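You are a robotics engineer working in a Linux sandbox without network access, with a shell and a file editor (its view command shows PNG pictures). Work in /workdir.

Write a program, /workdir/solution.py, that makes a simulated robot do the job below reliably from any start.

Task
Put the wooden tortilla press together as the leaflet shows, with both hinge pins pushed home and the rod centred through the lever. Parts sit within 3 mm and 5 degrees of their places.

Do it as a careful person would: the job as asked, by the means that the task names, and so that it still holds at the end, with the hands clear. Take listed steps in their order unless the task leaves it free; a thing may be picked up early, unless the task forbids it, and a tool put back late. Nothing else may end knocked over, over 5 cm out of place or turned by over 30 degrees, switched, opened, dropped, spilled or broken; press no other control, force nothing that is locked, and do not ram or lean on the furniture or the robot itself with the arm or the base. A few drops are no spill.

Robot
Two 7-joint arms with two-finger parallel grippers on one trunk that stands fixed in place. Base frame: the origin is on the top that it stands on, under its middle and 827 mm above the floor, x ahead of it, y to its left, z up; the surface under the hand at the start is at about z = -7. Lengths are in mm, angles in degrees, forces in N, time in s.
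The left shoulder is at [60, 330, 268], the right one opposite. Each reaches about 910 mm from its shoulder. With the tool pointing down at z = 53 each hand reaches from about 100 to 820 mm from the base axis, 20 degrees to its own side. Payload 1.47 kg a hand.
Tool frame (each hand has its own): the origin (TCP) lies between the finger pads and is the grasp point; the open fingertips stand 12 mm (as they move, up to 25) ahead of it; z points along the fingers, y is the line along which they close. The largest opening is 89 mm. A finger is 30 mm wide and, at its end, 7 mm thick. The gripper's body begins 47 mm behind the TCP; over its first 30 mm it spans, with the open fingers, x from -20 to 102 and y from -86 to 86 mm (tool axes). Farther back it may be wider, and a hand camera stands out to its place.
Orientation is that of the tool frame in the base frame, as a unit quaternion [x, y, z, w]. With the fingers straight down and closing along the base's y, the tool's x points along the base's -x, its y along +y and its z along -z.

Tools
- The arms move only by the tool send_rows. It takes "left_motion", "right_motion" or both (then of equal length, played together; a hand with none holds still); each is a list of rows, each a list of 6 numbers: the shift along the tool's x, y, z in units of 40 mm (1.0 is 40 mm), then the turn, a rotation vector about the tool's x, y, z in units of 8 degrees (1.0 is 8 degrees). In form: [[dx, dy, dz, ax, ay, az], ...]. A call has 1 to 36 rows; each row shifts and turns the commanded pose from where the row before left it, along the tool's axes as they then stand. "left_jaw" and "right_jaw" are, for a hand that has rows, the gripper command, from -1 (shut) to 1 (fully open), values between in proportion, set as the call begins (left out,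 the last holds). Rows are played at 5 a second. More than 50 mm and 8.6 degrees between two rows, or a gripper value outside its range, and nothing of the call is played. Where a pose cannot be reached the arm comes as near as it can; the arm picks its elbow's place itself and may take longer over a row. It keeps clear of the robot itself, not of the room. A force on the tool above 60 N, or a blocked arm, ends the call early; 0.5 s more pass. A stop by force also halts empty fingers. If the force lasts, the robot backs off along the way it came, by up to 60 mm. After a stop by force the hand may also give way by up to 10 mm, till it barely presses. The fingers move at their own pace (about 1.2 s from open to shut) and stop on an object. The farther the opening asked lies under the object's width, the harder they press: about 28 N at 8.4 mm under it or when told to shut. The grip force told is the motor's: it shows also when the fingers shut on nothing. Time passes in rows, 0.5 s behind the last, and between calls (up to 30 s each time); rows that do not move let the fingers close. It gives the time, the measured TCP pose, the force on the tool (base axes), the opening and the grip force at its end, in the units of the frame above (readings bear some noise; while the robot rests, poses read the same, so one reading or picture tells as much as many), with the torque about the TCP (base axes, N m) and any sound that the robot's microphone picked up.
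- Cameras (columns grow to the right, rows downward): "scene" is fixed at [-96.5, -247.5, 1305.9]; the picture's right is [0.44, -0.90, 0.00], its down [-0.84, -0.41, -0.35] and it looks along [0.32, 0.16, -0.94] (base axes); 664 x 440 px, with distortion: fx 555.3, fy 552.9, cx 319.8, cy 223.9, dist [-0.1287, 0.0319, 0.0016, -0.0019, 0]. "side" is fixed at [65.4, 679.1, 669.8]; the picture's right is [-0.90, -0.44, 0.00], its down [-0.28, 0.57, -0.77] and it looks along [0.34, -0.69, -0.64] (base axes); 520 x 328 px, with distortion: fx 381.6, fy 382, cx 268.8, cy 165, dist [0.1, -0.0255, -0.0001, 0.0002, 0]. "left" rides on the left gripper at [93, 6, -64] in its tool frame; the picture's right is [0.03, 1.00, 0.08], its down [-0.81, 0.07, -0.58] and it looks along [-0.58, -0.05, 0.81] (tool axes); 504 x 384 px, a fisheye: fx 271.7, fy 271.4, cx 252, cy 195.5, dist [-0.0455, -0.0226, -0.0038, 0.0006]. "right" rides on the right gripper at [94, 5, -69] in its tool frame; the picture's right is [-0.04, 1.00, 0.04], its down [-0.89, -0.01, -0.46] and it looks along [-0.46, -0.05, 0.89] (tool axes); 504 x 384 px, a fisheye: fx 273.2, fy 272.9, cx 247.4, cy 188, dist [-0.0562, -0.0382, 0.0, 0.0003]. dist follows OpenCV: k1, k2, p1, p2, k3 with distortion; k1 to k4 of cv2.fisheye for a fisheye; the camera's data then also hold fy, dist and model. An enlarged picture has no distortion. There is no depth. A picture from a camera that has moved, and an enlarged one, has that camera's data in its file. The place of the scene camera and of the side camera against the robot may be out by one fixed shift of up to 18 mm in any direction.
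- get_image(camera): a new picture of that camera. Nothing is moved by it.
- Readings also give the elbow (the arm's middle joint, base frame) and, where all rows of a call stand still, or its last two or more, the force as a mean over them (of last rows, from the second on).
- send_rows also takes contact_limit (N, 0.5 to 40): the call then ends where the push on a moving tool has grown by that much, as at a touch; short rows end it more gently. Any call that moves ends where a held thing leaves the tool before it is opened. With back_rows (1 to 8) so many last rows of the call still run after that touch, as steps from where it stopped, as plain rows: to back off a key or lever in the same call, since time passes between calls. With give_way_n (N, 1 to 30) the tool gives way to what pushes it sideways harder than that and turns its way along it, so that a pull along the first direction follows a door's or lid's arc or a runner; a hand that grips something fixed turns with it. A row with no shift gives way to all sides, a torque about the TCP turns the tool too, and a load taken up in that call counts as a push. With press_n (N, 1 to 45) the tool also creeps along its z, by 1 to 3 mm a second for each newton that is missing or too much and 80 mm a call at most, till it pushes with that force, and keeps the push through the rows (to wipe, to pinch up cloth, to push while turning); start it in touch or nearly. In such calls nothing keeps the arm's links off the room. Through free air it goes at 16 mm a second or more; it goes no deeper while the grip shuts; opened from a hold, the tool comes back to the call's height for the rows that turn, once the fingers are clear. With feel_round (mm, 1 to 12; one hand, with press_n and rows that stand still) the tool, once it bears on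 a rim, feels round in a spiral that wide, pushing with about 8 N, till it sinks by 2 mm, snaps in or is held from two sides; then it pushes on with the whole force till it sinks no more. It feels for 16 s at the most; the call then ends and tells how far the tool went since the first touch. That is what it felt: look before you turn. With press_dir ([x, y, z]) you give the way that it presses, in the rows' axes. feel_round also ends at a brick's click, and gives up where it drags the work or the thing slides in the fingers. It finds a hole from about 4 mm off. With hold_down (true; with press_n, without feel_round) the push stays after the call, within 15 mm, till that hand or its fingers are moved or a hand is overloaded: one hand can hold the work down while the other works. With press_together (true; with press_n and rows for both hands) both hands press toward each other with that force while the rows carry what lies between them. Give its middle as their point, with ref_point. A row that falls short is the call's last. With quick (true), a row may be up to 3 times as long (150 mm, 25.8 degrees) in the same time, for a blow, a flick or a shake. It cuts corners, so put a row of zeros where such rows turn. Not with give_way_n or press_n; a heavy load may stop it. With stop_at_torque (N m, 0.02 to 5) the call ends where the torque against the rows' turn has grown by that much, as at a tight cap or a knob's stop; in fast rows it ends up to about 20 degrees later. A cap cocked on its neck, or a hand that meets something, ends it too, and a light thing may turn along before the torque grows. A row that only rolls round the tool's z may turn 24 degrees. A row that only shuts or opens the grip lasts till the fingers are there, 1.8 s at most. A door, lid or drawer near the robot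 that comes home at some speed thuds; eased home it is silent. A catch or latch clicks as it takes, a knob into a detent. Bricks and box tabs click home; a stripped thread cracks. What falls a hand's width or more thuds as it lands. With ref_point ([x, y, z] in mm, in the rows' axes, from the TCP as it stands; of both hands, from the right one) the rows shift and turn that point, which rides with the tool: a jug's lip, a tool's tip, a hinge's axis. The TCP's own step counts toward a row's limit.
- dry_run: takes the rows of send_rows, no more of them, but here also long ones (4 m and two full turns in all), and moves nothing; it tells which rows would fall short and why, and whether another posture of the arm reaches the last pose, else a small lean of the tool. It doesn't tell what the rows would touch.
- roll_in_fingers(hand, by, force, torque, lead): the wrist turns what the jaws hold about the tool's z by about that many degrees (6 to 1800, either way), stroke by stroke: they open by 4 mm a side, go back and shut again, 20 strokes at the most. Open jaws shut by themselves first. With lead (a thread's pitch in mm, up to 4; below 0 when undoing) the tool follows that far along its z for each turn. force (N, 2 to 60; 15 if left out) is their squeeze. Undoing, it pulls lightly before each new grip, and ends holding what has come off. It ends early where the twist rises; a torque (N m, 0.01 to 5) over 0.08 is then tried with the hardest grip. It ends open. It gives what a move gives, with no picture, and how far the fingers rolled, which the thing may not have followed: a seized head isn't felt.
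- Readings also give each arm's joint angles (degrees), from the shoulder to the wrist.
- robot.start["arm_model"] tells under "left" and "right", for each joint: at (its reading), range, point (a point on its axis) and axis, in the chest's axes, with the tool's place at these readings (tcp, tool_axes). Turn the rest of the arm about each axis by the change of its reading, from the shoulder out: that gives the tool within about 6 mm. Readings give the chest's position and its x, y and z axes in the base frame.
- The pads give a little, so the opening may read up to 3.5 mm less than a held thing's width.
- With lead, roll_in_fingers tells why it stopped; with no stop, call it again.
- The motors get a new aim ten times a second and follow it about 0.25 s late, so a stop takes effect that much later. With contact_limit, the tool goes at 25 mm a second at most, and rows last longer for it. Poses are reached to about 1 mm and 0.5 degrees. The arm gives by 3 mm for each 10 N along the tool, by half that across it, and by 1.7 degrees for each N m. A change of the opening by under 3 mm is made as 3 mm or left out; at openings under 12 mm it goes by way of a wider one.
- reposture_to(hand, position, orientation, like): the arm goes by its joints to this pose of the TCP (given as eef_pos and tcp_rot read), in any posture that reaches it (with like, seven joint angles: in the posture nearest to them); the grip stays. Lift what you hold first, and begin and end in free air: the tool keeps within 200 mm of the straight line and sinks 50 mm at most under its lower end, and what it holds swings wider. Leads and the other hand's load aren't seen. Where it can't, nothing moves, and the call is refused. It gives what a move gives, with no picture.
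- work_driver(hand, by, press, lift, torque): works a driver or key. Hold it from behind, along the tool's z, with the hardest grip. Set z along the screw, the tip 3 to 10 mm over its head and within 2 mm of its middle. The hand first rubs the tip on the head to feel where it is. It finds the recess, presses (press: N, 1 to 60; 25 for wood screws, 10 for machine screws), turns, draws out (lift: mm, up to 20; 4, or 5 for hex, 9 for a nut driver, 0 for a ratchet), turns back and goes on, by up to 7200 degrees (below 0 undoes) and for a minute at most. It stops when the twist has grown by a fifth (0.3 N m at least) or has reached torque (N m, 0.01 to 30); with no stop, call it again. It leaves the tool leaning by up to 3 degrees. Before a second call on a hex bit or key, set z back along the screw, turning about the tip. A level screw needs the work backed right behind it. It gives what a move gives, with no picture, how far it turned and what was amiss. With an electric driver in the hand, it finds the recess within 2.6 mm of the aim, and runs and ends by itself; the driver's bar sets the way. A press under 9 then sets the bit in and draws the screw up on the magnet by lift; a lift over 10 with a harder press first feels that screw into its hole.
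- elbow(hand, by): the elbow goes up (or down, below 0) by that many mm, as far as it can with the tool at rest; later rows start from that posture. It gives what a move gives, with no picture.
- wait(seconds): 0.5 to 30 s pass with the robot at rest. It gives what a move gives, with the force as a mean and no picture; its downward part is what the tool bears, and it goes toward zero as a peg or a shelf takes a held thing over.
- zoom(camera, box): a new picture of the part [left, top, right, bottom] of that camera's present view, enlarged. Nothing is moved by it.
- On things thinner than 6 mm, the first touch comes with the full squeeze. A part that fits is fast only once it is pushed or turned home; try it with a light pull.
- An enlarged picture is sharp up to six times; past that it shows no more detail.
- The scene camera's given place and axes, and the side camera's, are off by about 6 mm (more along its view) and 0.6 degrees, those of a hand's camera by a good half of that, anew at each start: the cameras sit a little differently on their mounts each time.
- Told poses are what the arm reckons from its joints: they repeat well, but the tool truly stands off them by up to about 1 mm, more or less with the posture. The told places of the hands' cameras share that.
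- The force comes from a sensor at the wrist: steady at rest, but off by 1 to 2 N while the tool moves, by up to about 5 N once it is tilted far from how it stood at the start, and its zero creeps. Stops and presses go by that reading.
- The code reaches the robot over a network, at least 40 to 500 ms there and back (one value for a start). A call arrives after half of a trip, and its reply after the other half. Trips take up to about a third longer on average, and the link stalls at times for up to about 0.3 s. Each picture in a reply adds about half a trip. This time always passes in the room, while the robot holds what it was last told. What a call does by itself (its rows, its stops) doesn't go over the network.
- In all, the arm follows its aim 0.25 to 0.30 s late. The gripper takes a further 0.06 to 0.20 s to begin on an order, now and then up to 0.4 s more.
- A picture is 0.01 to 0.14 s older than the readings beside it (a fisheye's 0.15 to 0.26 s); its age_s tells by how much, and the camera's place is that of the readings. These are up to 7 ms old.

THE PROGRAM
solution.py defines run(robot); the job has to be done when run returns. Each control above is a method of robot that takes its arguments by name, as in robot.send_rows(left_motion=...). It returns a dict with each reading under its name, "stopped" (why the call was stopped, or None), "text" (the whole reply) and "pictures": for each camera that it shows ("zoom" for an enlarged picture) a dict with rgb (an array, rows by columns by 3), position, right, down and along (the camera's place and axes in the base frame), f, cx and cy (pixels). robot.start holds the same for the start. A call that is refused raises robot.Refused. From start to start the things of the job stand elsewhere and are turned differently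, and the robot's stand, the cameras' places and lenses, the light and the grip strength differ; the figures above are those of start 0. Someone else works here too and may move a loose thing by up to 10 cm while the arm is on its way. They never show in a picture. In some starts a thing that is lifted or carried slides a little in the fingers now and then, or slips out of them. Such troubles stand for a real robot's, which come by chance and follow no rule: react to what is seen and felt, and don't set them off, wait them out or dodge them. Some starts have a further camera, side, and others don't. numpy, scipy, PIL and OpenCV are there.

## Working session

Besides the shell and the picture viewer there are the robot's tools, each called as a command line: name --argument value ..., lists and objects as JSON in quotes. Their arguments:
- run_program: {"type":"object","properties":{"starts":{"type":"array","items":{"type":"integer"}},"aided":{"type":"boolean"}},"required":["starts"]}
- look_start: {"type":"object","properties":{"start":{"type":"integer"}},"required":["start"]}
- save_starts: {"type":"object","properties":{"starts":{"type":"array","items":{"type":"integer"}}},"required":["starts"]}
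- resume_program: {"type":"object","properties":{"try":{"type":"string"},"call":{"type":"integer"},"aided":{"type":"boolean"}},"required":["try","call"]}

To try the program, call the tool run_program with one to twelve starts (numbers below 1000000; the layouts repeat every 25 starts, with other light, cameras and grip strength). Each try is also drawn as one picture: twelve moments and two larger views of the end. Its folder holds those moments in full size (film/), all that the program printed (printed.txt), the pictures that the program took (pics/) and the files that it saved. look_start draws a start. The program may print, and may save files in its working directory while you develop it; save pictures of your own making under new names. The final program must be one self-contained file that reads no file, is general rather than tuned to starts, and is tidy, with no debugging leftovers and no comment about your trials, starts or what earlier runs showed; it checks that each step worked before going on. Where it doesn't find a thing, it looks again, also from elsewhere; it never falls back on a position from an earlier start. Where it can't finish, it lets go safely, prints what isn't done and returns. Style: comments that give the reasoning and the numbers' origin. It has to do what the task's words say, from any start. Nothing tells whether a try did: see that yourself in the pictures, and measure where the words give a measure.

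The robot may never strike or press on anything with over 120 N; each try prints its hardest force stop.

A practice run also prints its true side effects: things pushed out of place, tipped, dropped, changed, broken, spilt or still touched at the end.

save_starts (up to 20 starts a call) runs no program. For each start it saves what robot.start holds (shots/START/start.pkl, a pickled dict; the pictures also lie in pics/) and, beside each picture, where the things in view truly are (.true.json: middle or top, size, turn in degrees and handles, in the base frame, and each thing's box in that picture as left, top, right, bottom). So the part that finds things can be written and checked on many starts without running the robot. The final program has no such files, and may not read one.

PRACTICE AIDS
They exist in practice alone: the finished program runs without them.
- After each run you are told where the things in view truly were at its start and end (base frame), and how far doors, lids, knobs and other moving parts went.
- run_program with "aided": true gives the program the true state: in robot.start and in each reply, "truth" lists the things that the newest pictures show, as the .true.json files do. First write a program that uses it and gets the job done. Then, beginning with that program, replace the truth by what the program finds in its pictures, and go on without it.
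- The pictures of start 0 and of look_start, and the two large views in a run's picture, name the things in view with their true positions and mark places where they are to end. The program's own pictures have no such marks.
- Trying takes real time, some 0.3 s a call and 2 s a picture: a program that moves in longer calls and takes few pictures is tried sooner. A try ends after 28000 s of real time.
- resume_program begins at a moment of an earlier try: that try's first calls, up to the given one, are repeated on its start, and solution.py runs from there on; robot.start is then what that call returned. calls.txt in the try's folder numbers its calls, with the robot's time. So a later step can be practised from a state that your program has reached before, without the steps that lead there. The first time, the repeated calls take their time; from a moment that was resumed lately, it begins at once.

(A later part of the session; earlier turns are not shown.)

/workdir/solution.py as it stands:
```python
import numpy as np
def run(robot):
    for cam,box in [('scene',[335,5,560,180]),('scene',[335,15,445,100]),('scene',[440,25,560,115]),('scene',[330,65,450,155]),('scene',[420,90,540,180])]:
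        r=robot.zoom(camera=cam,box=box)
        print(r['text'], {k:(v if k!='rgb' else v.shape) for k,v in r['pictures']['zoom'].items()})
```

```bash
cd /workdir; ls -R runs/002_start4; cat > mont.py <<'E'
import sys
from PIL import Image
def mont(files,out,cols=2,scale=1.0):
    ims=[Image.open(f).convert('RGB') if isinstance(f,str) else Image.fromarray(f) for f in files]
    ims=[i.resize((int(i.width*scale),int(i.height*scale)),Image.LANCZOS) if scale!=1 else i for i in ims]
    w=max(i.width for i in ims);h=max(i.height for i in ims)
    rows=(len(ims)+cols-1)//cols
    W=Image.new('RGB',(w*cols,h*rows))
    for k,i in enumerate(ims): W.paste(i,((k%cols)*w,(k//cols)*h))
    W.save(out)
if __name__=='__main__':
    mont(sys.argv[4:],sys.argv[1],int(sys.argv[2]),float(sys.argv[3]))
E
python3 mont.py v/a.png 2 1 runs/002_start4/pics/*zoom*.png
```

```text
runs/002_start4:
calls.txt
film
film.png
pics
printed.txt
solution.py

runs/002_start4/film:
00_0s.png
01_0s.png
02_0s.png
03_0s.png
04_0s.png
05_0s.png
06_1s.png
07_1s.png
08_1s.png
09_1s.png
10_1s.png
11_1s.png

runs/002_start4/pics:
000_left.json
000_left.png
000_right.json
000_right.png
000_scene.json
000_scene.png
000_side.json
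000_side.png
001_zoom.json
001_zoom.png
002_zoom.json
002_zoom.png
003_zoom.json
003_zoom.png
004_zoom.json
004_zoom.png
005_zoom.json
005_zoom.png
```

View /workdir/v/a.png

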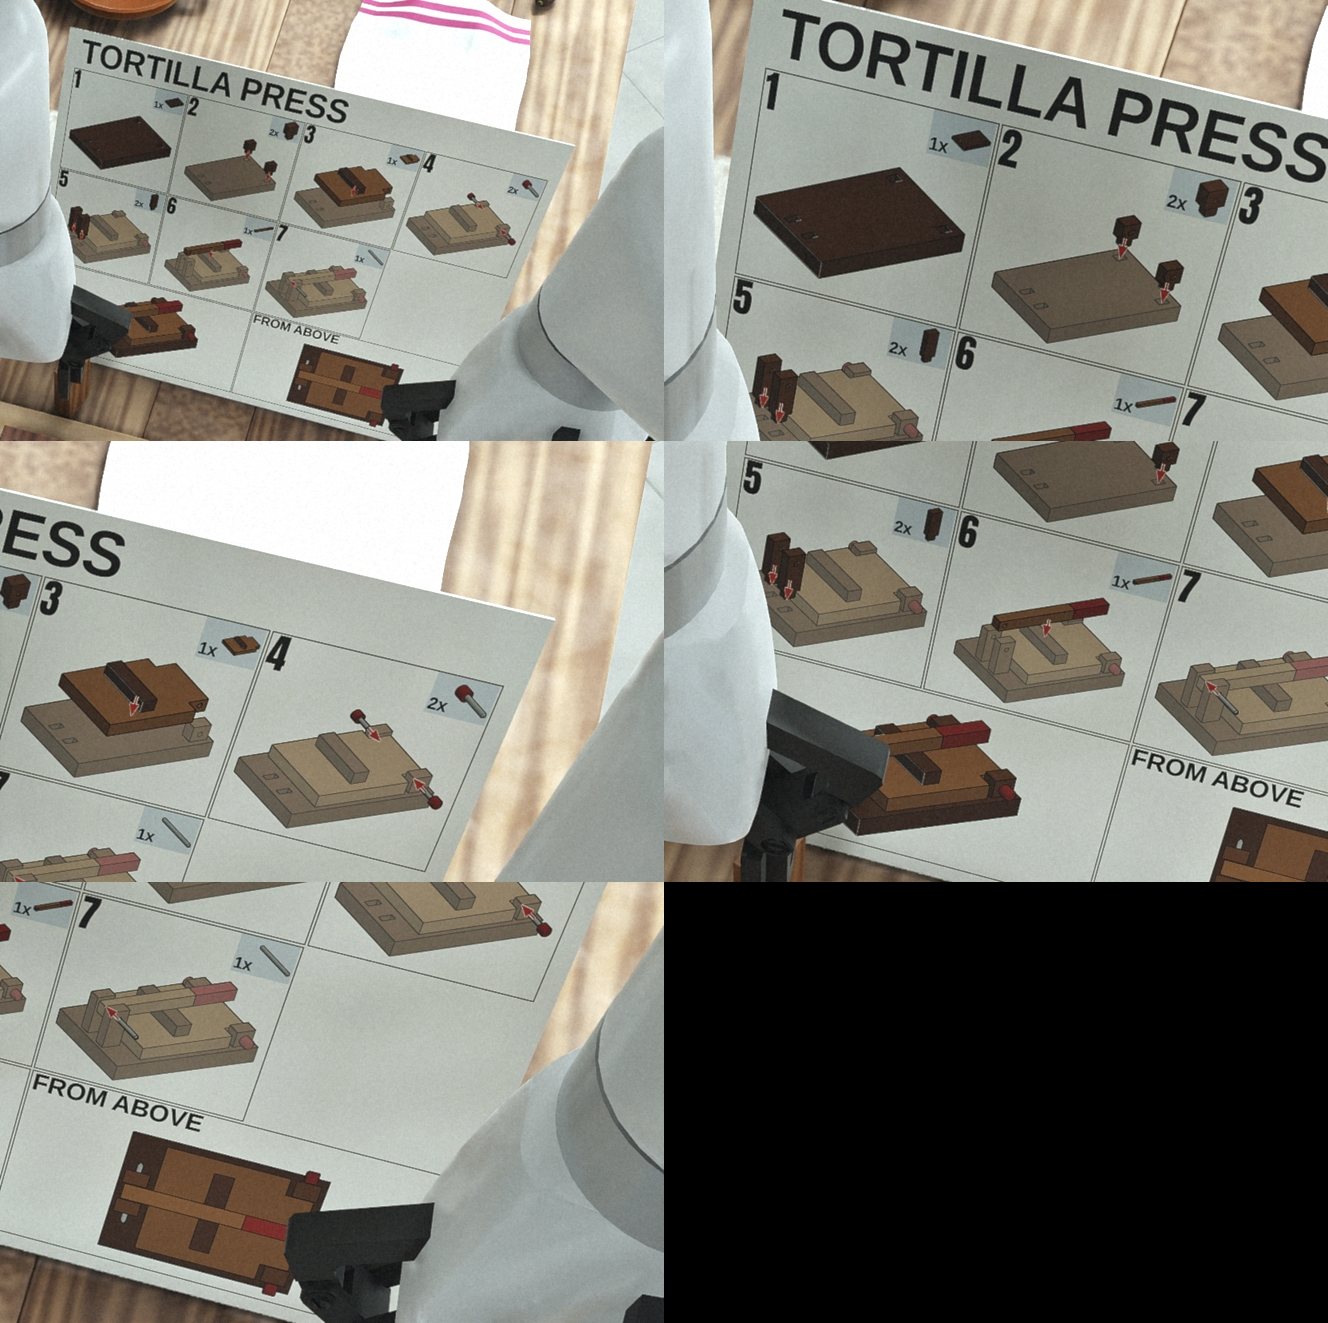

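```bash
cd /workdir; mkdir -p dev; cat > dev/lib0.py <<'E'
import numpy as np, cv2, pickle, time
from scipy.spatial.transform import Rotation as Rot

def down(yaw=0.0):
    return Rot.from_euler('z',yaw,degrees=True).as_matrix()@np.diag([-1.,1,-1])
class Bot:
    def __init__(s,robot):
        s.r=robot; s.last=robot.start
    def pose(s,h):
        return np.array(s.last[h+'_eef_pos'],float),Rot.from_quat(s.last[h+'_tcp_rot']).as_matrix()
    def rows(s,p0,R0,p1,R1,step=40,ang=8):
        rv=Rot.from_matrix(R0.T@R1).as_rotvec()
        n=max(1,int(np.ceil(max(np.linalg.norm(p1-p0)/step,np.degrees(np.linalg.norm(rv))/ang))))
        out=[]
        for i in range(n):
            R=R0@Rot.from_rotvec(rv*i/n).as_matrix()
            out.append(list(R.T@(p1-p0)/n/40)+list(np.degrees(rv)/n/8))
        return [[float(x) for x in r] for r in out]
    def go(s,h,p,R=None,step=40,jaw=None,**k):
        p0,R0=s.pose(h)
        if R is None:R=R0
        rows=s.rows(p0,R0,np.array(p,float),R,step)
        for i in range(0,len(rows),36):
            a={h+'_motion':rows[i:i+36]}
            if jaw is not None:a[h+'_jaw']=jaw
            s.last=s.r.send_rows(**a,**k)
        p2,R2=s.pose(h)
        print('go',h,np.round(p,1),'err',np.round(p2-p,2),np.round(np.degrees(Rot.from_matrix(R2@R.T).as_rotvec()),2),s.last['stopped'],s.last['time_s'],list(s.last['pictures']))
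        return s.last
def project(c,P):
    P=np.atleast_2d(P)-c['position']
    X=np.stack([P@c['right'],P@c['down'],P@c['along']],-1)
    x=X[:,:2]/X[:,2:]
    m=c.get('model')
    if m=='fisheye':
        r=np.hypot(X[:,0],X[:,1]);t=np.arctan2(r,X[:,2]);k=c['dist']
        x=X[:,:2]*(t*(1+k[0]*t**2+k[1]*t**4+k[2]*t**6+k[3]*t**8)/r)[:,None]
    elif m=='radial':
        k1,k2,p1,p2,k3=c['dist'];r2=(x**2).sum(1);a,b=x.T
        g=1+k1*r2+k2*r2**2+k3*r2**3
        x=np.stack([a*g+2*p1*a*b+p2*(r2+2*a*a),b*g+p1*(r2+2*b*b)+2*p2*a*b],-1)
    return x*[c['f'],c.get('fy',c['f'])]+[c['cx'],c['cy']]
E
cat dev/lib0.py > solution.py; cat >> solution.py <<'E'
def run(robot):
    b=Bot(robot)
    T=robot.start['truth']
    print(T)
    print([m for m in dir(robot) if not m.startswith('_')])
    r=b.go('left',[300,300,300],down(0)); print(r['text'])
    r=b.go('right',[300,-400,300],down(0))
    r=robot.get_image(camera='scene'); print(r.keys(), r['text'])
    c=r['pictures']['scene']
    th=T['things'] if isinstance(T,dict) else T
    for t in th:
        if 'tortilla' in t['name']: continue
        u=project(c,t['centre'])[0]
        k=6 if max(t['size'])<100 else 3
        w,h=664/k/2,440/k/2
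        r=robot.zoom(camera='scene',box=[u[0]-w,u[1]-h,u[0]+w,u[1]+h])
        print(t['name'],r['text'])
E
```

```text
(no output)
```

run_program --starts '[4]' --aided true

```text
start 4: the program ran to its end; ended at 8 s after 13 calls; force stops 0; side effects: none; picture: runs/004_start4/film.png
truly, at the start (base frame, mm): press base middle [364.0, 5.0, 22.0], turned -95.0 degrees; short hinge post middle [449.0, -196.0, 30.0], turned -54.0 degrees; tall lever post middle [545.0, 23.0, 42.0], turned -114.0 degrees; hinge pin middle [611.0, 249.0, 5.0], turned -63.0 degrees; short hinge post middle [293.0, -211.0, 30.0], turned -88.0 degrees; tall lever post middle [141.0, -131.0, 8.0], turned 148.0 degrees; hinge pin middle [423.0, -366.0, 12.0], turned -56.0 degrees; pressing plate middle [349.0, 267.0, 29.0], turned 68.0 degrees; press lever middle [502.0, -293.0, 18.0], turned -7.0 degrees; lever rod middle [230.0, -247.0, 21.0], turned 85.0 degrees; tortilla press board middle [374.0, 4.0, 10.0], turned -95.0 degrees; tortilla press leaflet middle [682.0, -135.0, 131.0], turned -96.0 degrees
truly, at the end (base frame, mm): press base middle [364.0, 5.0, 22.0], turned -95.0 degrees; short hinge post middle [449.0, -196.0, 30.0], turned -54.0 degrees; tall lever post middle [545.0, 23.0, 42.0], turned -114.0 degrees; hinge pin middle [611.0, 249.0, 5.0], turned -63.0 degrees; short hinge post middle [293.0, -211.0, 30.0], turned -88.0 degrees; tall lever post middle [141.0, -131.0, 8.0], turned 148.0 degrees; hinge pin middle [423.0, -366.0, 12.0], turned -56.0 degrees; pressing plate middle [349.0, 267.0, 29.0], turned 68.0 degrees; press lever middle [502.0, -293.0, 18.0], turned -7.0 degrees; lever rod middle [230.0, -247.0, 21.0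], turned 85.0 degrees; tortilla press board middle [374.0, 4.0, 10.0], turned -95.0 degrees
.0, 32.0, 86.0], 'yaw': 148.0, 'tilt': 90, 'foot_top_z': [-1.0, 17.0]}, {'name': 'hinge pin', 'centre': [423.0, -366.0, 12.0], 'size': [62.0, 17.0, 17.0], 'yaw': -56.0, 'tilt': 11, 'foot_top_z': [-2.0, 26.0]}, {'name': 'pressing plate', 'centre': [349.0, 267.0, 29.0], 'size': [150.0, 196.0, 43.0], 'yaw': 68.0, 'tilt': 0, 'foot_top_z': [8.0, 51.0]}, {'name': 'press lever', 'centre': [502.0, -293.0, 18.0], 'size': [22.0, 231.0, 21.0], 'yaw': -7.0, 'tilt': 0, 'foot_top_z': [8.0, 29.0]}, {'name': 'lever rod', 'centre': [230.0, -247.0, 21.0], 'size': [88.0, 7.0, 7.0], 'yaw': 85.0, 'tilt': 15, 'foot_top_z': [16.0, 25.0]}, {'name': 'tortilla press board', 'centre': [374.0, 4.0, 10.0], 'size': [731.0, 309.0, 23.0], 'yaw': -95.0, 'tilt': 0, 'foot_top_z': [-1.0, 22.0]}, {'name': 'tortilla press leaflet', 'centre': [682.0, -135.0, 131.0], 'size': [420.0, 193.0, 265.0], 'yaw': -96.0, 'tilt': 0, 'foot_top_z': [-1.0, 264.0]}]
['Refused', 'start']
go left [300 300 300] err [ 0.3 -0.5  0.1] [-0.11 -0.11  0.  ] None 2.9 []
time_s: 2.9
left_eef_pos: [300.3, 299.5, 300.1]
left_tcp_rot: [0.0, 1.0, -0.001, 0.001]
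left_ft_force: [0.0, -0.1, 0.1]
left_torque: [0.01, 0.0, 0.0]
left_width: 88.7
left_grip_force: 0.2
left_joint angles: [28.5, -50.0, -14.0, 143.3, -10.6, 85.8, -159.7]
left_elbow: [-101.9, 433.0, 496.2]
right_eef_pos: [369.0, -279.5, 339.9]
right_tcp_rot: [-0.001, 1.0, 0.0, 0.0]
right_ft_force: [0.0, -0.3, 0.0]
right_torque: [0.04, 0.0, 0.0]
right_width: 88.7
right_grip_force: 0.1
right_joint angles: [61.7, -42.7, -34.8, 126.7, -22.8, 90.5, -145.6]
right_elbow: [7.0, -491.1, 513.1]
left joints allow a turn about the tool's z of: [100.0, -360.0]
chest position: [0.2, -0.0, 267.8]
chest axes: [[1.0, 0.0, 0.0], [0.0, 1.0, 0.0], [0.0, 0.0, 1.0]]
go right [ 300 -400  300] err [-0.1  0.  -0.3] [ 0.   -0.11  0.11] None 4.6 []
dict_keys(['stopped', 'text', 'taken', 'truth', 'pictures']) taken
press base 2.97 times; it has an f, cx and cy of its own
short hinge post 5.91 times; it has an f, cx and cy of its own
tall lever post 5.95 times; it has an f, cx and cy of its own
hinge pin 5.82 times; it has an f, cx and cy of its own
short hinge post 5.90 times; it has an f, cx and cy of its own
tall lever post 5.86 times; it has an f, cx and cy of its own
hinge pin 5.76 times; it has an f, cx and cy of its own
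pressing plate 2.90 times; it has an f, cx and cy of its own
press lever 2.89 times; it has an f, cx and cy of its own
lever rod 5.86 times; it has an f, cx and cy of its own
```

```bash
cd /workdir; python3 mont.py v/a.png 3 1 runs/004_start4/pics/*zoom*.png runs/004_start4/pics/00[1-9]_scene.png
```

```text
(no output)
```

View /workdir/v/a.png

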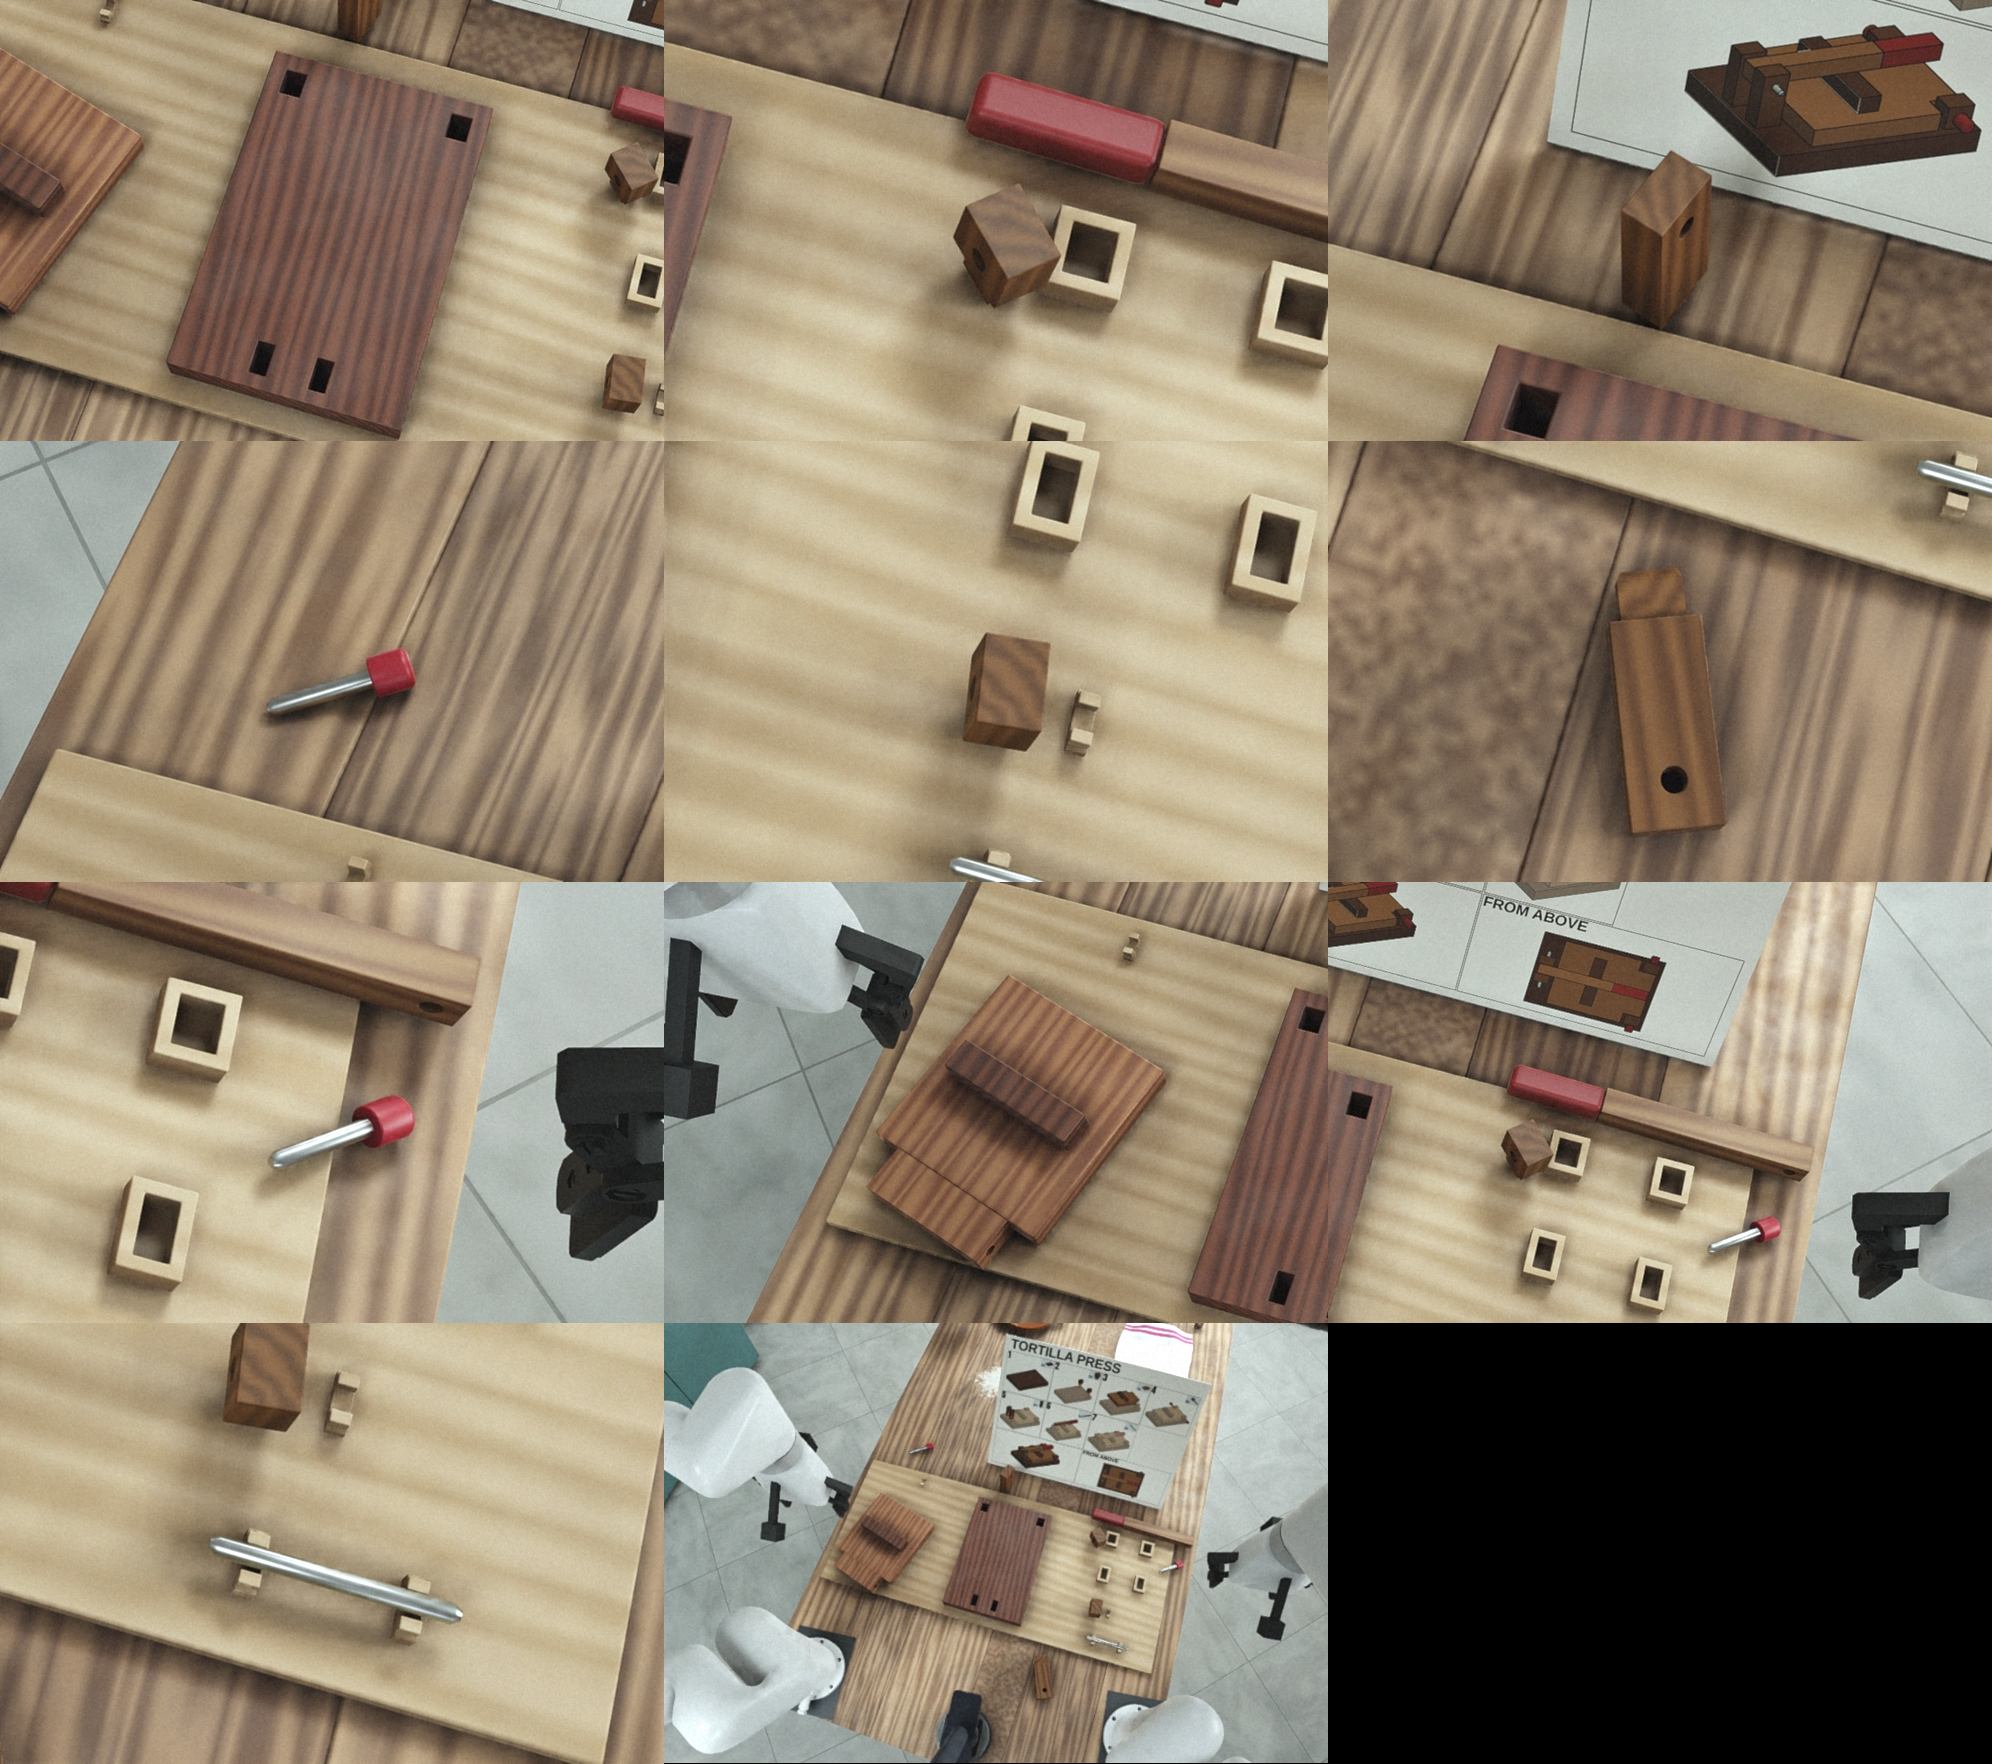

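```bash
cd /workdir
cat dev/lib0.py > solution.py; cat >> solution.py <<'E'
def run(robot):
    b=Bot(robot)
    S=robot.start
    data=[]
    def snap(h,tag,box=None):
        t=time.time()
        r=robot.get_image(camera=h) if box is None else robot.zoom(camera=h,box=box)
        c=r['pictures'][h if box is None else 'zoom']
        data.append(dict(tag=tag,h=h,pic=c,read={k:v for k,v in b.last.items() if k not in('pictures','truth')}))
        print(tag,r['text'],time.time()-t)
    X={}
    for h in('left','right'):
        p,R=b.pose(h);c=S['pictures'][h]
        X[h]=(R.T@(c['position']-p),R.T@np.stack([c['right'],c['down'],c['along']],1))
    def look(h,pos,tgt,dn):
        a=np.array(tgt,float)-pos;a/=np.linalg.norm(a)
        r=np.cross(dn,a);r/=np.linalg.norm(r)
        Rc=np.stack([r,np.cross(a,r),a],1)
        R=Rot.from_matrix(Rc@X[h][1].T).as_matrix()
        return pos-R@X[h][0],R
    lean=Rot.from_euler('y',15,degrees=True).as_matrix()
    for h,o,sg in(('right','left',-1),('left','right',1)):
        b.go(o,[330,-sg*480,330],down(0))
        for i,x in enumerate([200,290,380,470,550]):
            ys=[10,170,330] if i%2==0 else [390,250,90]
            for y in ys:
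                R=lean@down(0)
                b.go(h,np.array([x,sg*y,370])-R@X[h][0],R)
                snap(h,'survey')
                if i==2: snap(h,'z',[84,0,420,256])
    b.go('left',[330,400,330],down(0))
    b.go('right',[350,-150,220],down(90))
    p,R=look('left',np.array([350,170,250.]),[350,-150,290],[0,0,1])
    print(p,R)
    p,R=look('left',np.array([350,170,250.]),[350,-150,230],[0,0,-1])
    r=robot.reposture_to(hand='left',position=list(p),orientation=list(Rot.from_matrix(R).as_quat()));b.last=r;print(r['text'])
    for j in(1,0.4,-0.2,-0.6,-1):
        b.last=robot.send_rows(right_motion=[[0]*6],right_jaw=j);print(b.last['right_width'],b.last['time_s'])
        snap('left','grip',[168,90,336,218])
    snap('left','grip',[84,0,420,256])
    b.go('right',[350,-150,220],down(0),jaw=-0.4)
    snap('left','grip',[84,0,420,256])
    snap('left','grip',[168,90,336,218])
    snap('right','own')
    snap('right','own',[168,230,336,358])
    pickle.dump(data,open('data.pkl','wb'))
E
```

```text
(no output)
```

run_program --starts '[3,4,9]' --aided true

```text
start 3: the program crashed; ended at 78 s after 71 calls; force stops 0; side effects: none; picture: runs/005_start3/film.png
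truly, at the start (base frame, mm): press base middle [369.0, 65.0, 20.0], turned -82.0 degrees; short hinge post middle [289.0, -325.0, 28.0], turned -163.0 degrees; tall lever post middle [350.0, -277.0, 50.0], turned -170.0 degrees; hinge pin middle [434.0, 351.0, 12.0], turned -90.0 degrees; short hinge post middle [522.0, -304.0, 28.0], turned 20.0 degrees; tall lever post middle [602.0, -270.0, 12.0], turned -140.0 degrees; hinge pin middle [466.0, -229.0, 12.0], turned 138.0 degrees; pressing plate middle [235.0, 284.0, 27.0], turned 95.0 degrees; press lever middle [395.0, -95.0, 16.0], turned 105.0 degrees; lever rod middle [244.0, -250.0, 18.0], turned -84.0 degrees; tortilla press leaflet middle [691.0, -37.0, 128.0], turned -86.0 degrees; tortilla press board middle [341.0, 35.0, 7.0], turned -84.0 degrees
truly, at the end (base frame, mm): press base middle [369.0, 65.0, 20.0], turned -82.0 degrees; short hinge post middle [289.0, -325.0, 28.0], turned -163.0 degrees; tall lever post middle [350.0, -277.0, 50.0], turned -170.0 degrees; hinge pin middle [434.0, 351.0, 12.0], turned -90.0 degrees; short hinge post middle [522.0, -304.0, 28.0], turned 20.0 degrees; tall lever post middle [602.0, -270.0, 12.0], turned -140.0 degrees; hinge pin middle [466.0, -229.0, 12.0], turned 138.0 degrees; pressing plate middle [235.0, 284.0, 27.0], turned 95.0 degrees; press lever middle [395.0, -95.0, 16.0], turned 105.0 degrees; lever rod middle [244.0, -250.0, 18.0], turned -84.0 degrees; tortilla press board middle [341.0, 35.0, 7.0], turned -84.0 degrees; tortilla press leaflet middle [691.0, -37.0, 128.0], turned -86.0 degrees
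truly, parts that move: mill setting screw turns from 0 (shut) to 180 (open) degrees: 14.7 at the start, 14.7 to 14.7 on the way, 14.7 at the end
 [ 0.13 -0.3   0.1 ] None 48.5 []
survey taken 0.9763824939727783
go left [358.2 252.8 286.6] err [ 0.06 -0.2  -0.4 ] [-0.13 -0.05 -0.1 ] None 50.4 []
survey taken 0.9909930229187012
go left [358.2  92.8 286.6] err [ 0.56 -0.3   0.1 ] [-0.01  0.06 -0.11] None 53.0 []
survey taken 1.0534820556640625
go left [448.2  12.8 286.6] err [0.86 0.9  0.2 ] [0.14 0.17 0.21] None 54.8 []
survey taken 1.185422420501709
z 0.95 times; it has an f, cx and cy of its own 0.9498975276947021
go left [448.2 172.8 286.6] err [-0.74  0.5  -1.1 ] [-0.1   0.17  0.13] None 56.8 []
survey taken 1.0904791355133057
z 0.95 times; it has an f, cx and cy of its own 0.9000611305236816
go left [448.2 332.8 286.6] err [0.56 0.7  1.3 ] [-0.13  0.06 -0.1 ] None 58.8 []
survey taken 0.9341652393341064
z 0.95 times; it has an f, cx and cy of its own 0.9680235385894775
go left [538.2 392.8 286.6] err [-0.34 -1.4   0.7 ] [ 0.   -0.52  0.  ] None 61.5 []
survey taken 1.3702044486999512
go left [538.2 252.8 286.6] err [-0.24  0.1  -0.1 ] [0.24 0.06 0.08] None 63.2 []
survey taken 1.0019829273223877
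go left [538.2  92.8 286.6] err [-0.64 -0.1  -0.1 ] [0.01 0.4  0.11] None 65.1 []
survey taken 0.9846701622009277
go left [618.2  12.8 286.6] err [-44.04  44.3    0.4 ] [-0.24  0.06 -0.08] None 66.7 []
survey taken 1.3830275535583496
go left [618.2 172.8 286.6] err [-0.14 -0.3   0.2 ] [-0.03 -0.07 -0.23] None 68.6 []
survey taken 0.9086699485778809
go left [618.2 332.8 286.6] err [-0.94 -0.3   0.6 ] [ 0.13 -0.18  0.1 ] None 70.7 []
survey taken 0.853302001953125
go left [330 400 330] err [ 0.8 -0.5  1.1] [0.11 0.34 0.11] None 74.1 []
go right [ 350 -150  220] err [ 0.  -1.9  0. ] [0. 0. 0.] None 78.0 []
[351.08119828  75.27352518 301.4414811 ] [[ 0.05097138  0.99774442  0.04368061]
 [ 0.43648879  0.01708287 -0.89954751]
 [-0.89826469  0.06491728 -0.43463351]]
Traceback (most recent call last):
  File "solution.py", line 78, in run
    r=robot.reposture_to(hand='left',position=list(p),orientation=list(Rot.from_matrix(R).as_quat()));b.last=r;print(r['text'])
Refused: it found no way there; nothing moved

start 4: the program crashed; ended at 81 s after 71 calls; force stops 0; side effects: none; picture: runs/005_start4/film.png
truly, at the start (base frame, mm): press base middle [364.0, 5.0, 22.0], turned -95.0 degrees; short hinge post middle [449.0, -196.0, 30.0], turned -54.0 degrees; tall lever post middle [545.0, 23.0, 42.0], turned -114.0 degrees; hinge pin middle [611.0, 249.0, 5.0], turned -63.0 degrees; short hinge post middle [293.0, -211.0, 30.0], turned -88.0 degrees; tall lever post middle [141.0, -131.0, 8.0], turned 148.0 degrees; hinge pin middle [423.0, -366.0, 12.0], turned -56.0 degrees; pressing plate middle [349.0, 267.0, 29.0], turned 68.0 degrees; press lever middle [502.0, -293.0, 18.0], turned -7.0 degrees; lever rod middle [230.0, -247.0, 21.0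], turned 85.0 degrees; tortilla press board middle [374.0, 4.0, 10.0], turned -95.0 degrees; tortilla press leaflet middle [682.0, -135.0, 131.0], turned -96.0 degrees
truly, at the end (base frame, mm): press base middle [364.0, 5.0, 22.0], turned -95.0 degrees; short hinge post middle [449.0, -196.0, 30.0], turned -54.0 degrees; tall lever post middle [545.0, 23.0, 42.0], turned -114.0 degrees; hinge pin middle [611.0, 249.0, 5.0], turned -63.0 degrees; short hinge post middle [293.0, -211.0, 30.0], turned -88.0 degrees; tall lever post middle [141.0, -131.0, 8.0], turned 148.0 degrees; hinge pin middle [423.0, -366.0, 12.0], turned -56.0 degrees; pressing plate middle [349.0, 267.0, 29.0], turned 68.0 degrees; press lever middle [502.0, -293.0, 18.0], turned -7.0 degrees; lever rod middle [230.0, -247.0, 21.0], turned 85.0 degrees; tortilla press board middle [374.0, 4.0, 10.0], turned -95.0 degrees; tortilla press leaflet middle [682.0, -135.0, 131.0], turned -96.0 degrees
49.8 []
survey taken 1.1709022521972656
go left [357.9 249.9 286.4] err [-0.55 -0.23  0.01] [ 0.   -0.41  0.  ] None 51.7 []
survey taken 1.2292306423187256
go left [357.9  89.9 286.4] err [-0.65  1.67  0.01] [-0.01  0.06 -0.11] None 54.4 []
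survey taken 0.7194688320159912
go left [447.9   9.9 286.4] err [ 0.35 -0.73 -0.29] [ 0.08  0.06 -0.24] None 57.0 []
survey taken 1.337242603302002
z 0.76 times; it has an f, cx and cy of its own 0.8183650970458984
go left [447.9 169.9 286.4] err [-1.35  0.27 -0.99] [-0.18  0.06  0.37] None 59.2 []
survey taken 0.9638545513153076
z 0.76 times; it has an f, cx and cy of its own 0.8718311786651611
go left [447.9 329.9 286.4] err [ 0.85 -0.13  1.51] [ 0.21  0.06 -0.14] None 61.3 []
survey taken 0.9155704975128174
z 0.76 times; it has an f, cx and cy of its own 0.9255971908569336
go left [537.9 389.9 286.4] err [-1.15 -1.53  0.21] [-0.03 -0.52 -0.23] None 64.1 []
survey taken 1.5002522468566895
go left [537.9 249.9 286.4] err [ 0.75  0.57 -0.59] [0.14 0.29 0.21] None 65.9 []
survey taken 0.9938333034515381
go left [537.9  89.9 286.4] err [1.05 1.37 0.81] [0.01 0.17 0.11] None 68.7 []
survey taken 1.0608153343200684
go left [617.9   9.9 286.4] err [-4.385e+01  4.507e+01  1.000e-02] [-0.1  -0.18  0.13] None 70.3 []
survey taken 1.3452014923095703
go left [617.9 169.9 286.4] err [-0.65  0.17  0.41] [-0.47  0.17 -0.05] None 72.1 []
survey taken 0.9987404346466064
go left [617.9 329.9 286.4] err [0.15 0.17 0.51] [ 0.08  0.06 -0.24] None 73.9 []
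survey taken 0.91111159324646
go left [330 400 330] err [ 0.5 -2.  -0.5] [ 0.23 -0.23  0.23] None 77.3 []
go right [ 350 -150  220] err [-0.2 -0.9  0. ] [ 0.16 -0.   -0.16] None 81.2 []
[356.26157554  74.82224197 300.09777488] [[-0.083261    0.99641872 -0.01474271]
 [ 0.4411402   0.02358815 -0.89712815]
 [-0.89356753 -0.08119939 -0.44152432]]
Traceback (most recent call last):
  File "solution.py", line 78, in run
    r=robot.reposture_to(hand='left',position=list(p),orientation=list(Rot.from_matrix(R).as_quat()));b.last=r;print(r['text'])
Refused: it found no way there; nothing moved

start 9: the program ran to its end; ended at 85 s after 87 calls; force stops 0; side effects: none; picture: runs/005_start9/film.png
truly, at the start (base frame, mm): press base middle [267.0, 33.0, 14.0], turned 7.0 degrees; short hinge post middle [598.0, -153.0, 2.0], turned -179.0 degrees; tall lever post middle [154.0, -186.0, 0.0], turned 127.0 degrees; hinge pin middle [498.0, 185.0, 6.0], turned -165.0 degrees; short hinge post middle [592.0, -20.0, 2.0], turned -79.0 degrees; tall lever post middle [453.0, -161.0, 43.0], turned 168.0 degrees; hinge pin middle [445.0, -362.0, -3.0], turned -171.0 degrees; pressing plate middle [329.0, 278.0, 22.0], turned 97.0 degrees; press lever middle [390.0, -127.0, 10.0], turned 108.0 degrees; lever rod middle [270.0, -245.0, 13.0], turned 94.0 degrees; tortilla press board middle [373.0, 29.0, 2.0], turned -86.0 degrees; tortilla press leaflet middle [718.0, -74.0, 123.0], turned -90.0 degrees
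truly, at the end (base frame, mm): press base middle [267.0, 33.0, 14.0], turned 7.0 degrees; short hinge post middle [598.0, -153.0, 2.0], turned -179.0 degrees; tall lever post middle [154.0, -186.0, 0.0], turned 127.0 degrees; hinge pin middle [498.0, 185.0, 6.0], turned -165.0 degrees; short hinge post middle [592.0, -20.0, 2.0], turned -79.0 degrees; tall lever post middle [453.0, -161.0, 43.0], turned 168.0 degrees; hinge pin middle [445.0, -362.0, -3.0], turned -171.0 degrees; pressing plate middle [329.0, 278.0, 22.0], turned 97.0 degrees; press lever middle [390.0, -127.0, 10.0], turned 108.0 degrees; lever rod middle [270.0, -245.0, 13.0], turned 94.0 degrees; tortilla press board middle [373.0, 29.0, 2.0], turned -86.0 degrees; tortilla press leaflet middle [718.0, -74.0, 123.0], turned -90.0 degrees
truly, parts that move: mill setting screw turns from 0 (shut) to 180 (open) degrees: 72.7 at the start, 72.7 to 72.7 on the way, 72.7 at the end
1082649230957
go left [537.6 391.4 280.7] err [-0.18  0.5   0.74] [0.13 0.06 0.1 ] None 55.2 []
survey taken 1.3203675746917725
go left [537.6 251.4 280.7] err [ 0.12 -0.1  -0.76] [0.26 0.06 0.2 ] None 56.8 []
survey taken 0.8939476013183594
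go left [537.6  91.4 280.7] err [-1.08 -0.3   0.54] [-0.13 -0.05 -0.1 ] None 58.4 []
survey taken 0.8760297298431396
go left [617.6  11.4 280.7] err [-43.48  41.9    0.14] [-0.03 -0.07 -0.23] None 59.8 []
survey taken 0.8485822677612305
go left [617.6 171.4 280.7] err [0.22 0.2  0.04] [-0.13 -0.18 -0.1 ] None 62.2 []
survey taken 1.3316476345062256
go left [617.6 331.4 280.7] err [-0.08 -0.4   0.64] [-0.11 -0.18  0.01] None 63.8 []
survey taken 0.9179694652557373
go left [330 400 330] err [ 0.9 -0.3  1.1] [0.11 0.46 0.23] None 67.0 []
go right [ 350 -150  220] err [ 1.4 -0.3  0. ] [-0.16  0.   -0.32] None 70.0 []
[357.39752929  75.01797653 308.93769404] [[-0.09237276  0.99522872 -0.03141777]
 [ 0.34359879  0.00224501 -0.93911385]
 [-0.93456254 -0.09754365 -0.34216676]]
time_s: 74.1
left_eef_pos: [342.1, 71.9, 197.6]
left_tcp_rot: [0.415, -0.36, 0.568, 0.613]
left_ft_force: [0.2, 0.0, -0.8]
left_torque: [-0.09, 0.0, -0.03]
left_width: 88.7
left_grip_force: 0.2
left_joint angles: [-50.8, 39.1, 47.3, 151.3, 81.8, 86.0, -169.8]
left_elbow: [224.0, 470.1, 472.9]
right_eef_pos: [351.4, -150.2, 220.0]
right_tcp_rot: [-0.705, 0.709, -0.003, -0.001]
right_ft_force: [0.1, 0.2, 0.3]
right_torque: [-0.02, 0.02, -0.01]
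right_width: 88.7
right_grip_force: 0.1
right_joint angles: [138.1, -99.9, -51.2, 133.4, -68.9, 124.8, -175.1]
right_elbow: [305.8, -496.0, 249.9]
chest position: [-0.1, 0.1, 267.9]
chest axes: [[1.0, 0.0, 0.0], [0.0, 1.0, 0.0], [0.0, 0.0, 1.0]]
88.7 74.9
grip 2.72 times; it has an f, cx and cy of its own 0.8968403339385986
62.1 76.5
grip 2.72 times; it has an f, cx and cy of its own 1.1718366146087646
36.0 78.1
grip 2.72 times; it has an f, cx and cy of its own 0.7717657089233398
18.0 79.5
grip 2.72 times; it has an f, cx and cy of its own 0.7665867805480957
0.0 80.9
grip 2.72 times; it has an f, cx and cy of its own 0.782822847366333
grip 0.92 times; it has an f, cx and cy of its own 0.7254900932312012
go right [ 350 -150  220] err [ 0.  -0.4 -0.3] [ 0.11 -0.11  0.23] None 84.2 []
grip 0.92 times; it has an f, cx and cy of its own 0.8857519626617432
grip 2.72 times; it has an f, cx and cy of its own 0.7118668556213379
own taken 0.6950697898864746
own 2.54 times; it has an f, cx and cy of its own 0.7358026504516602
```

```bash
cd /workdir; ls runs; ls runs/*_start9
```

```text
002_start4
003_start4
004_start4
005_start3
005_start4
005_start9
calls.txt
data.pkl
film
film.png
pics
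printed.txt
solution.py
```

```bash
cd /workdir; python3 - <<'E'
import pickle
from mont import mont
d=pickle.load(open('runs/005_start9/data.pkl','rb'))
g=[x['pic']['rgb'] for x in d if x['tag'] in('grip','own')]
z=[i for i,x in enumerate(d) if x['tag']=='z'][1]
print([x.shape for x in g],{k:v for k,v in d[z]['pic'].items() if k!='rgb'})
mont(g+[d[z-1]['pic']['rgb'],d[z]['pic']['rgb']],'v/a.png',4)
E
```

```text
[(504, 504, 3), (504, 504, 3), (504, 504, 3), (504, 504, 3), (504, 504, 3), (504, 504, 3), (504, 504, 3), (504, 504, 3), (384, 504, 3), (504, 504, 3)] {'position': array([ 380.8, -170. ,  369.6]), 'right': array([ 0.0197,  0.9998, -0.0097]), 'down': array([ 0.9616, -0.0163,  0.2738]), 'along': array([ 0.2736, -0.0146, -0.9617]), 'f': 258.9, 'cx': 249.0, 'cy': 376.1, 'age_s': 0.19}
```

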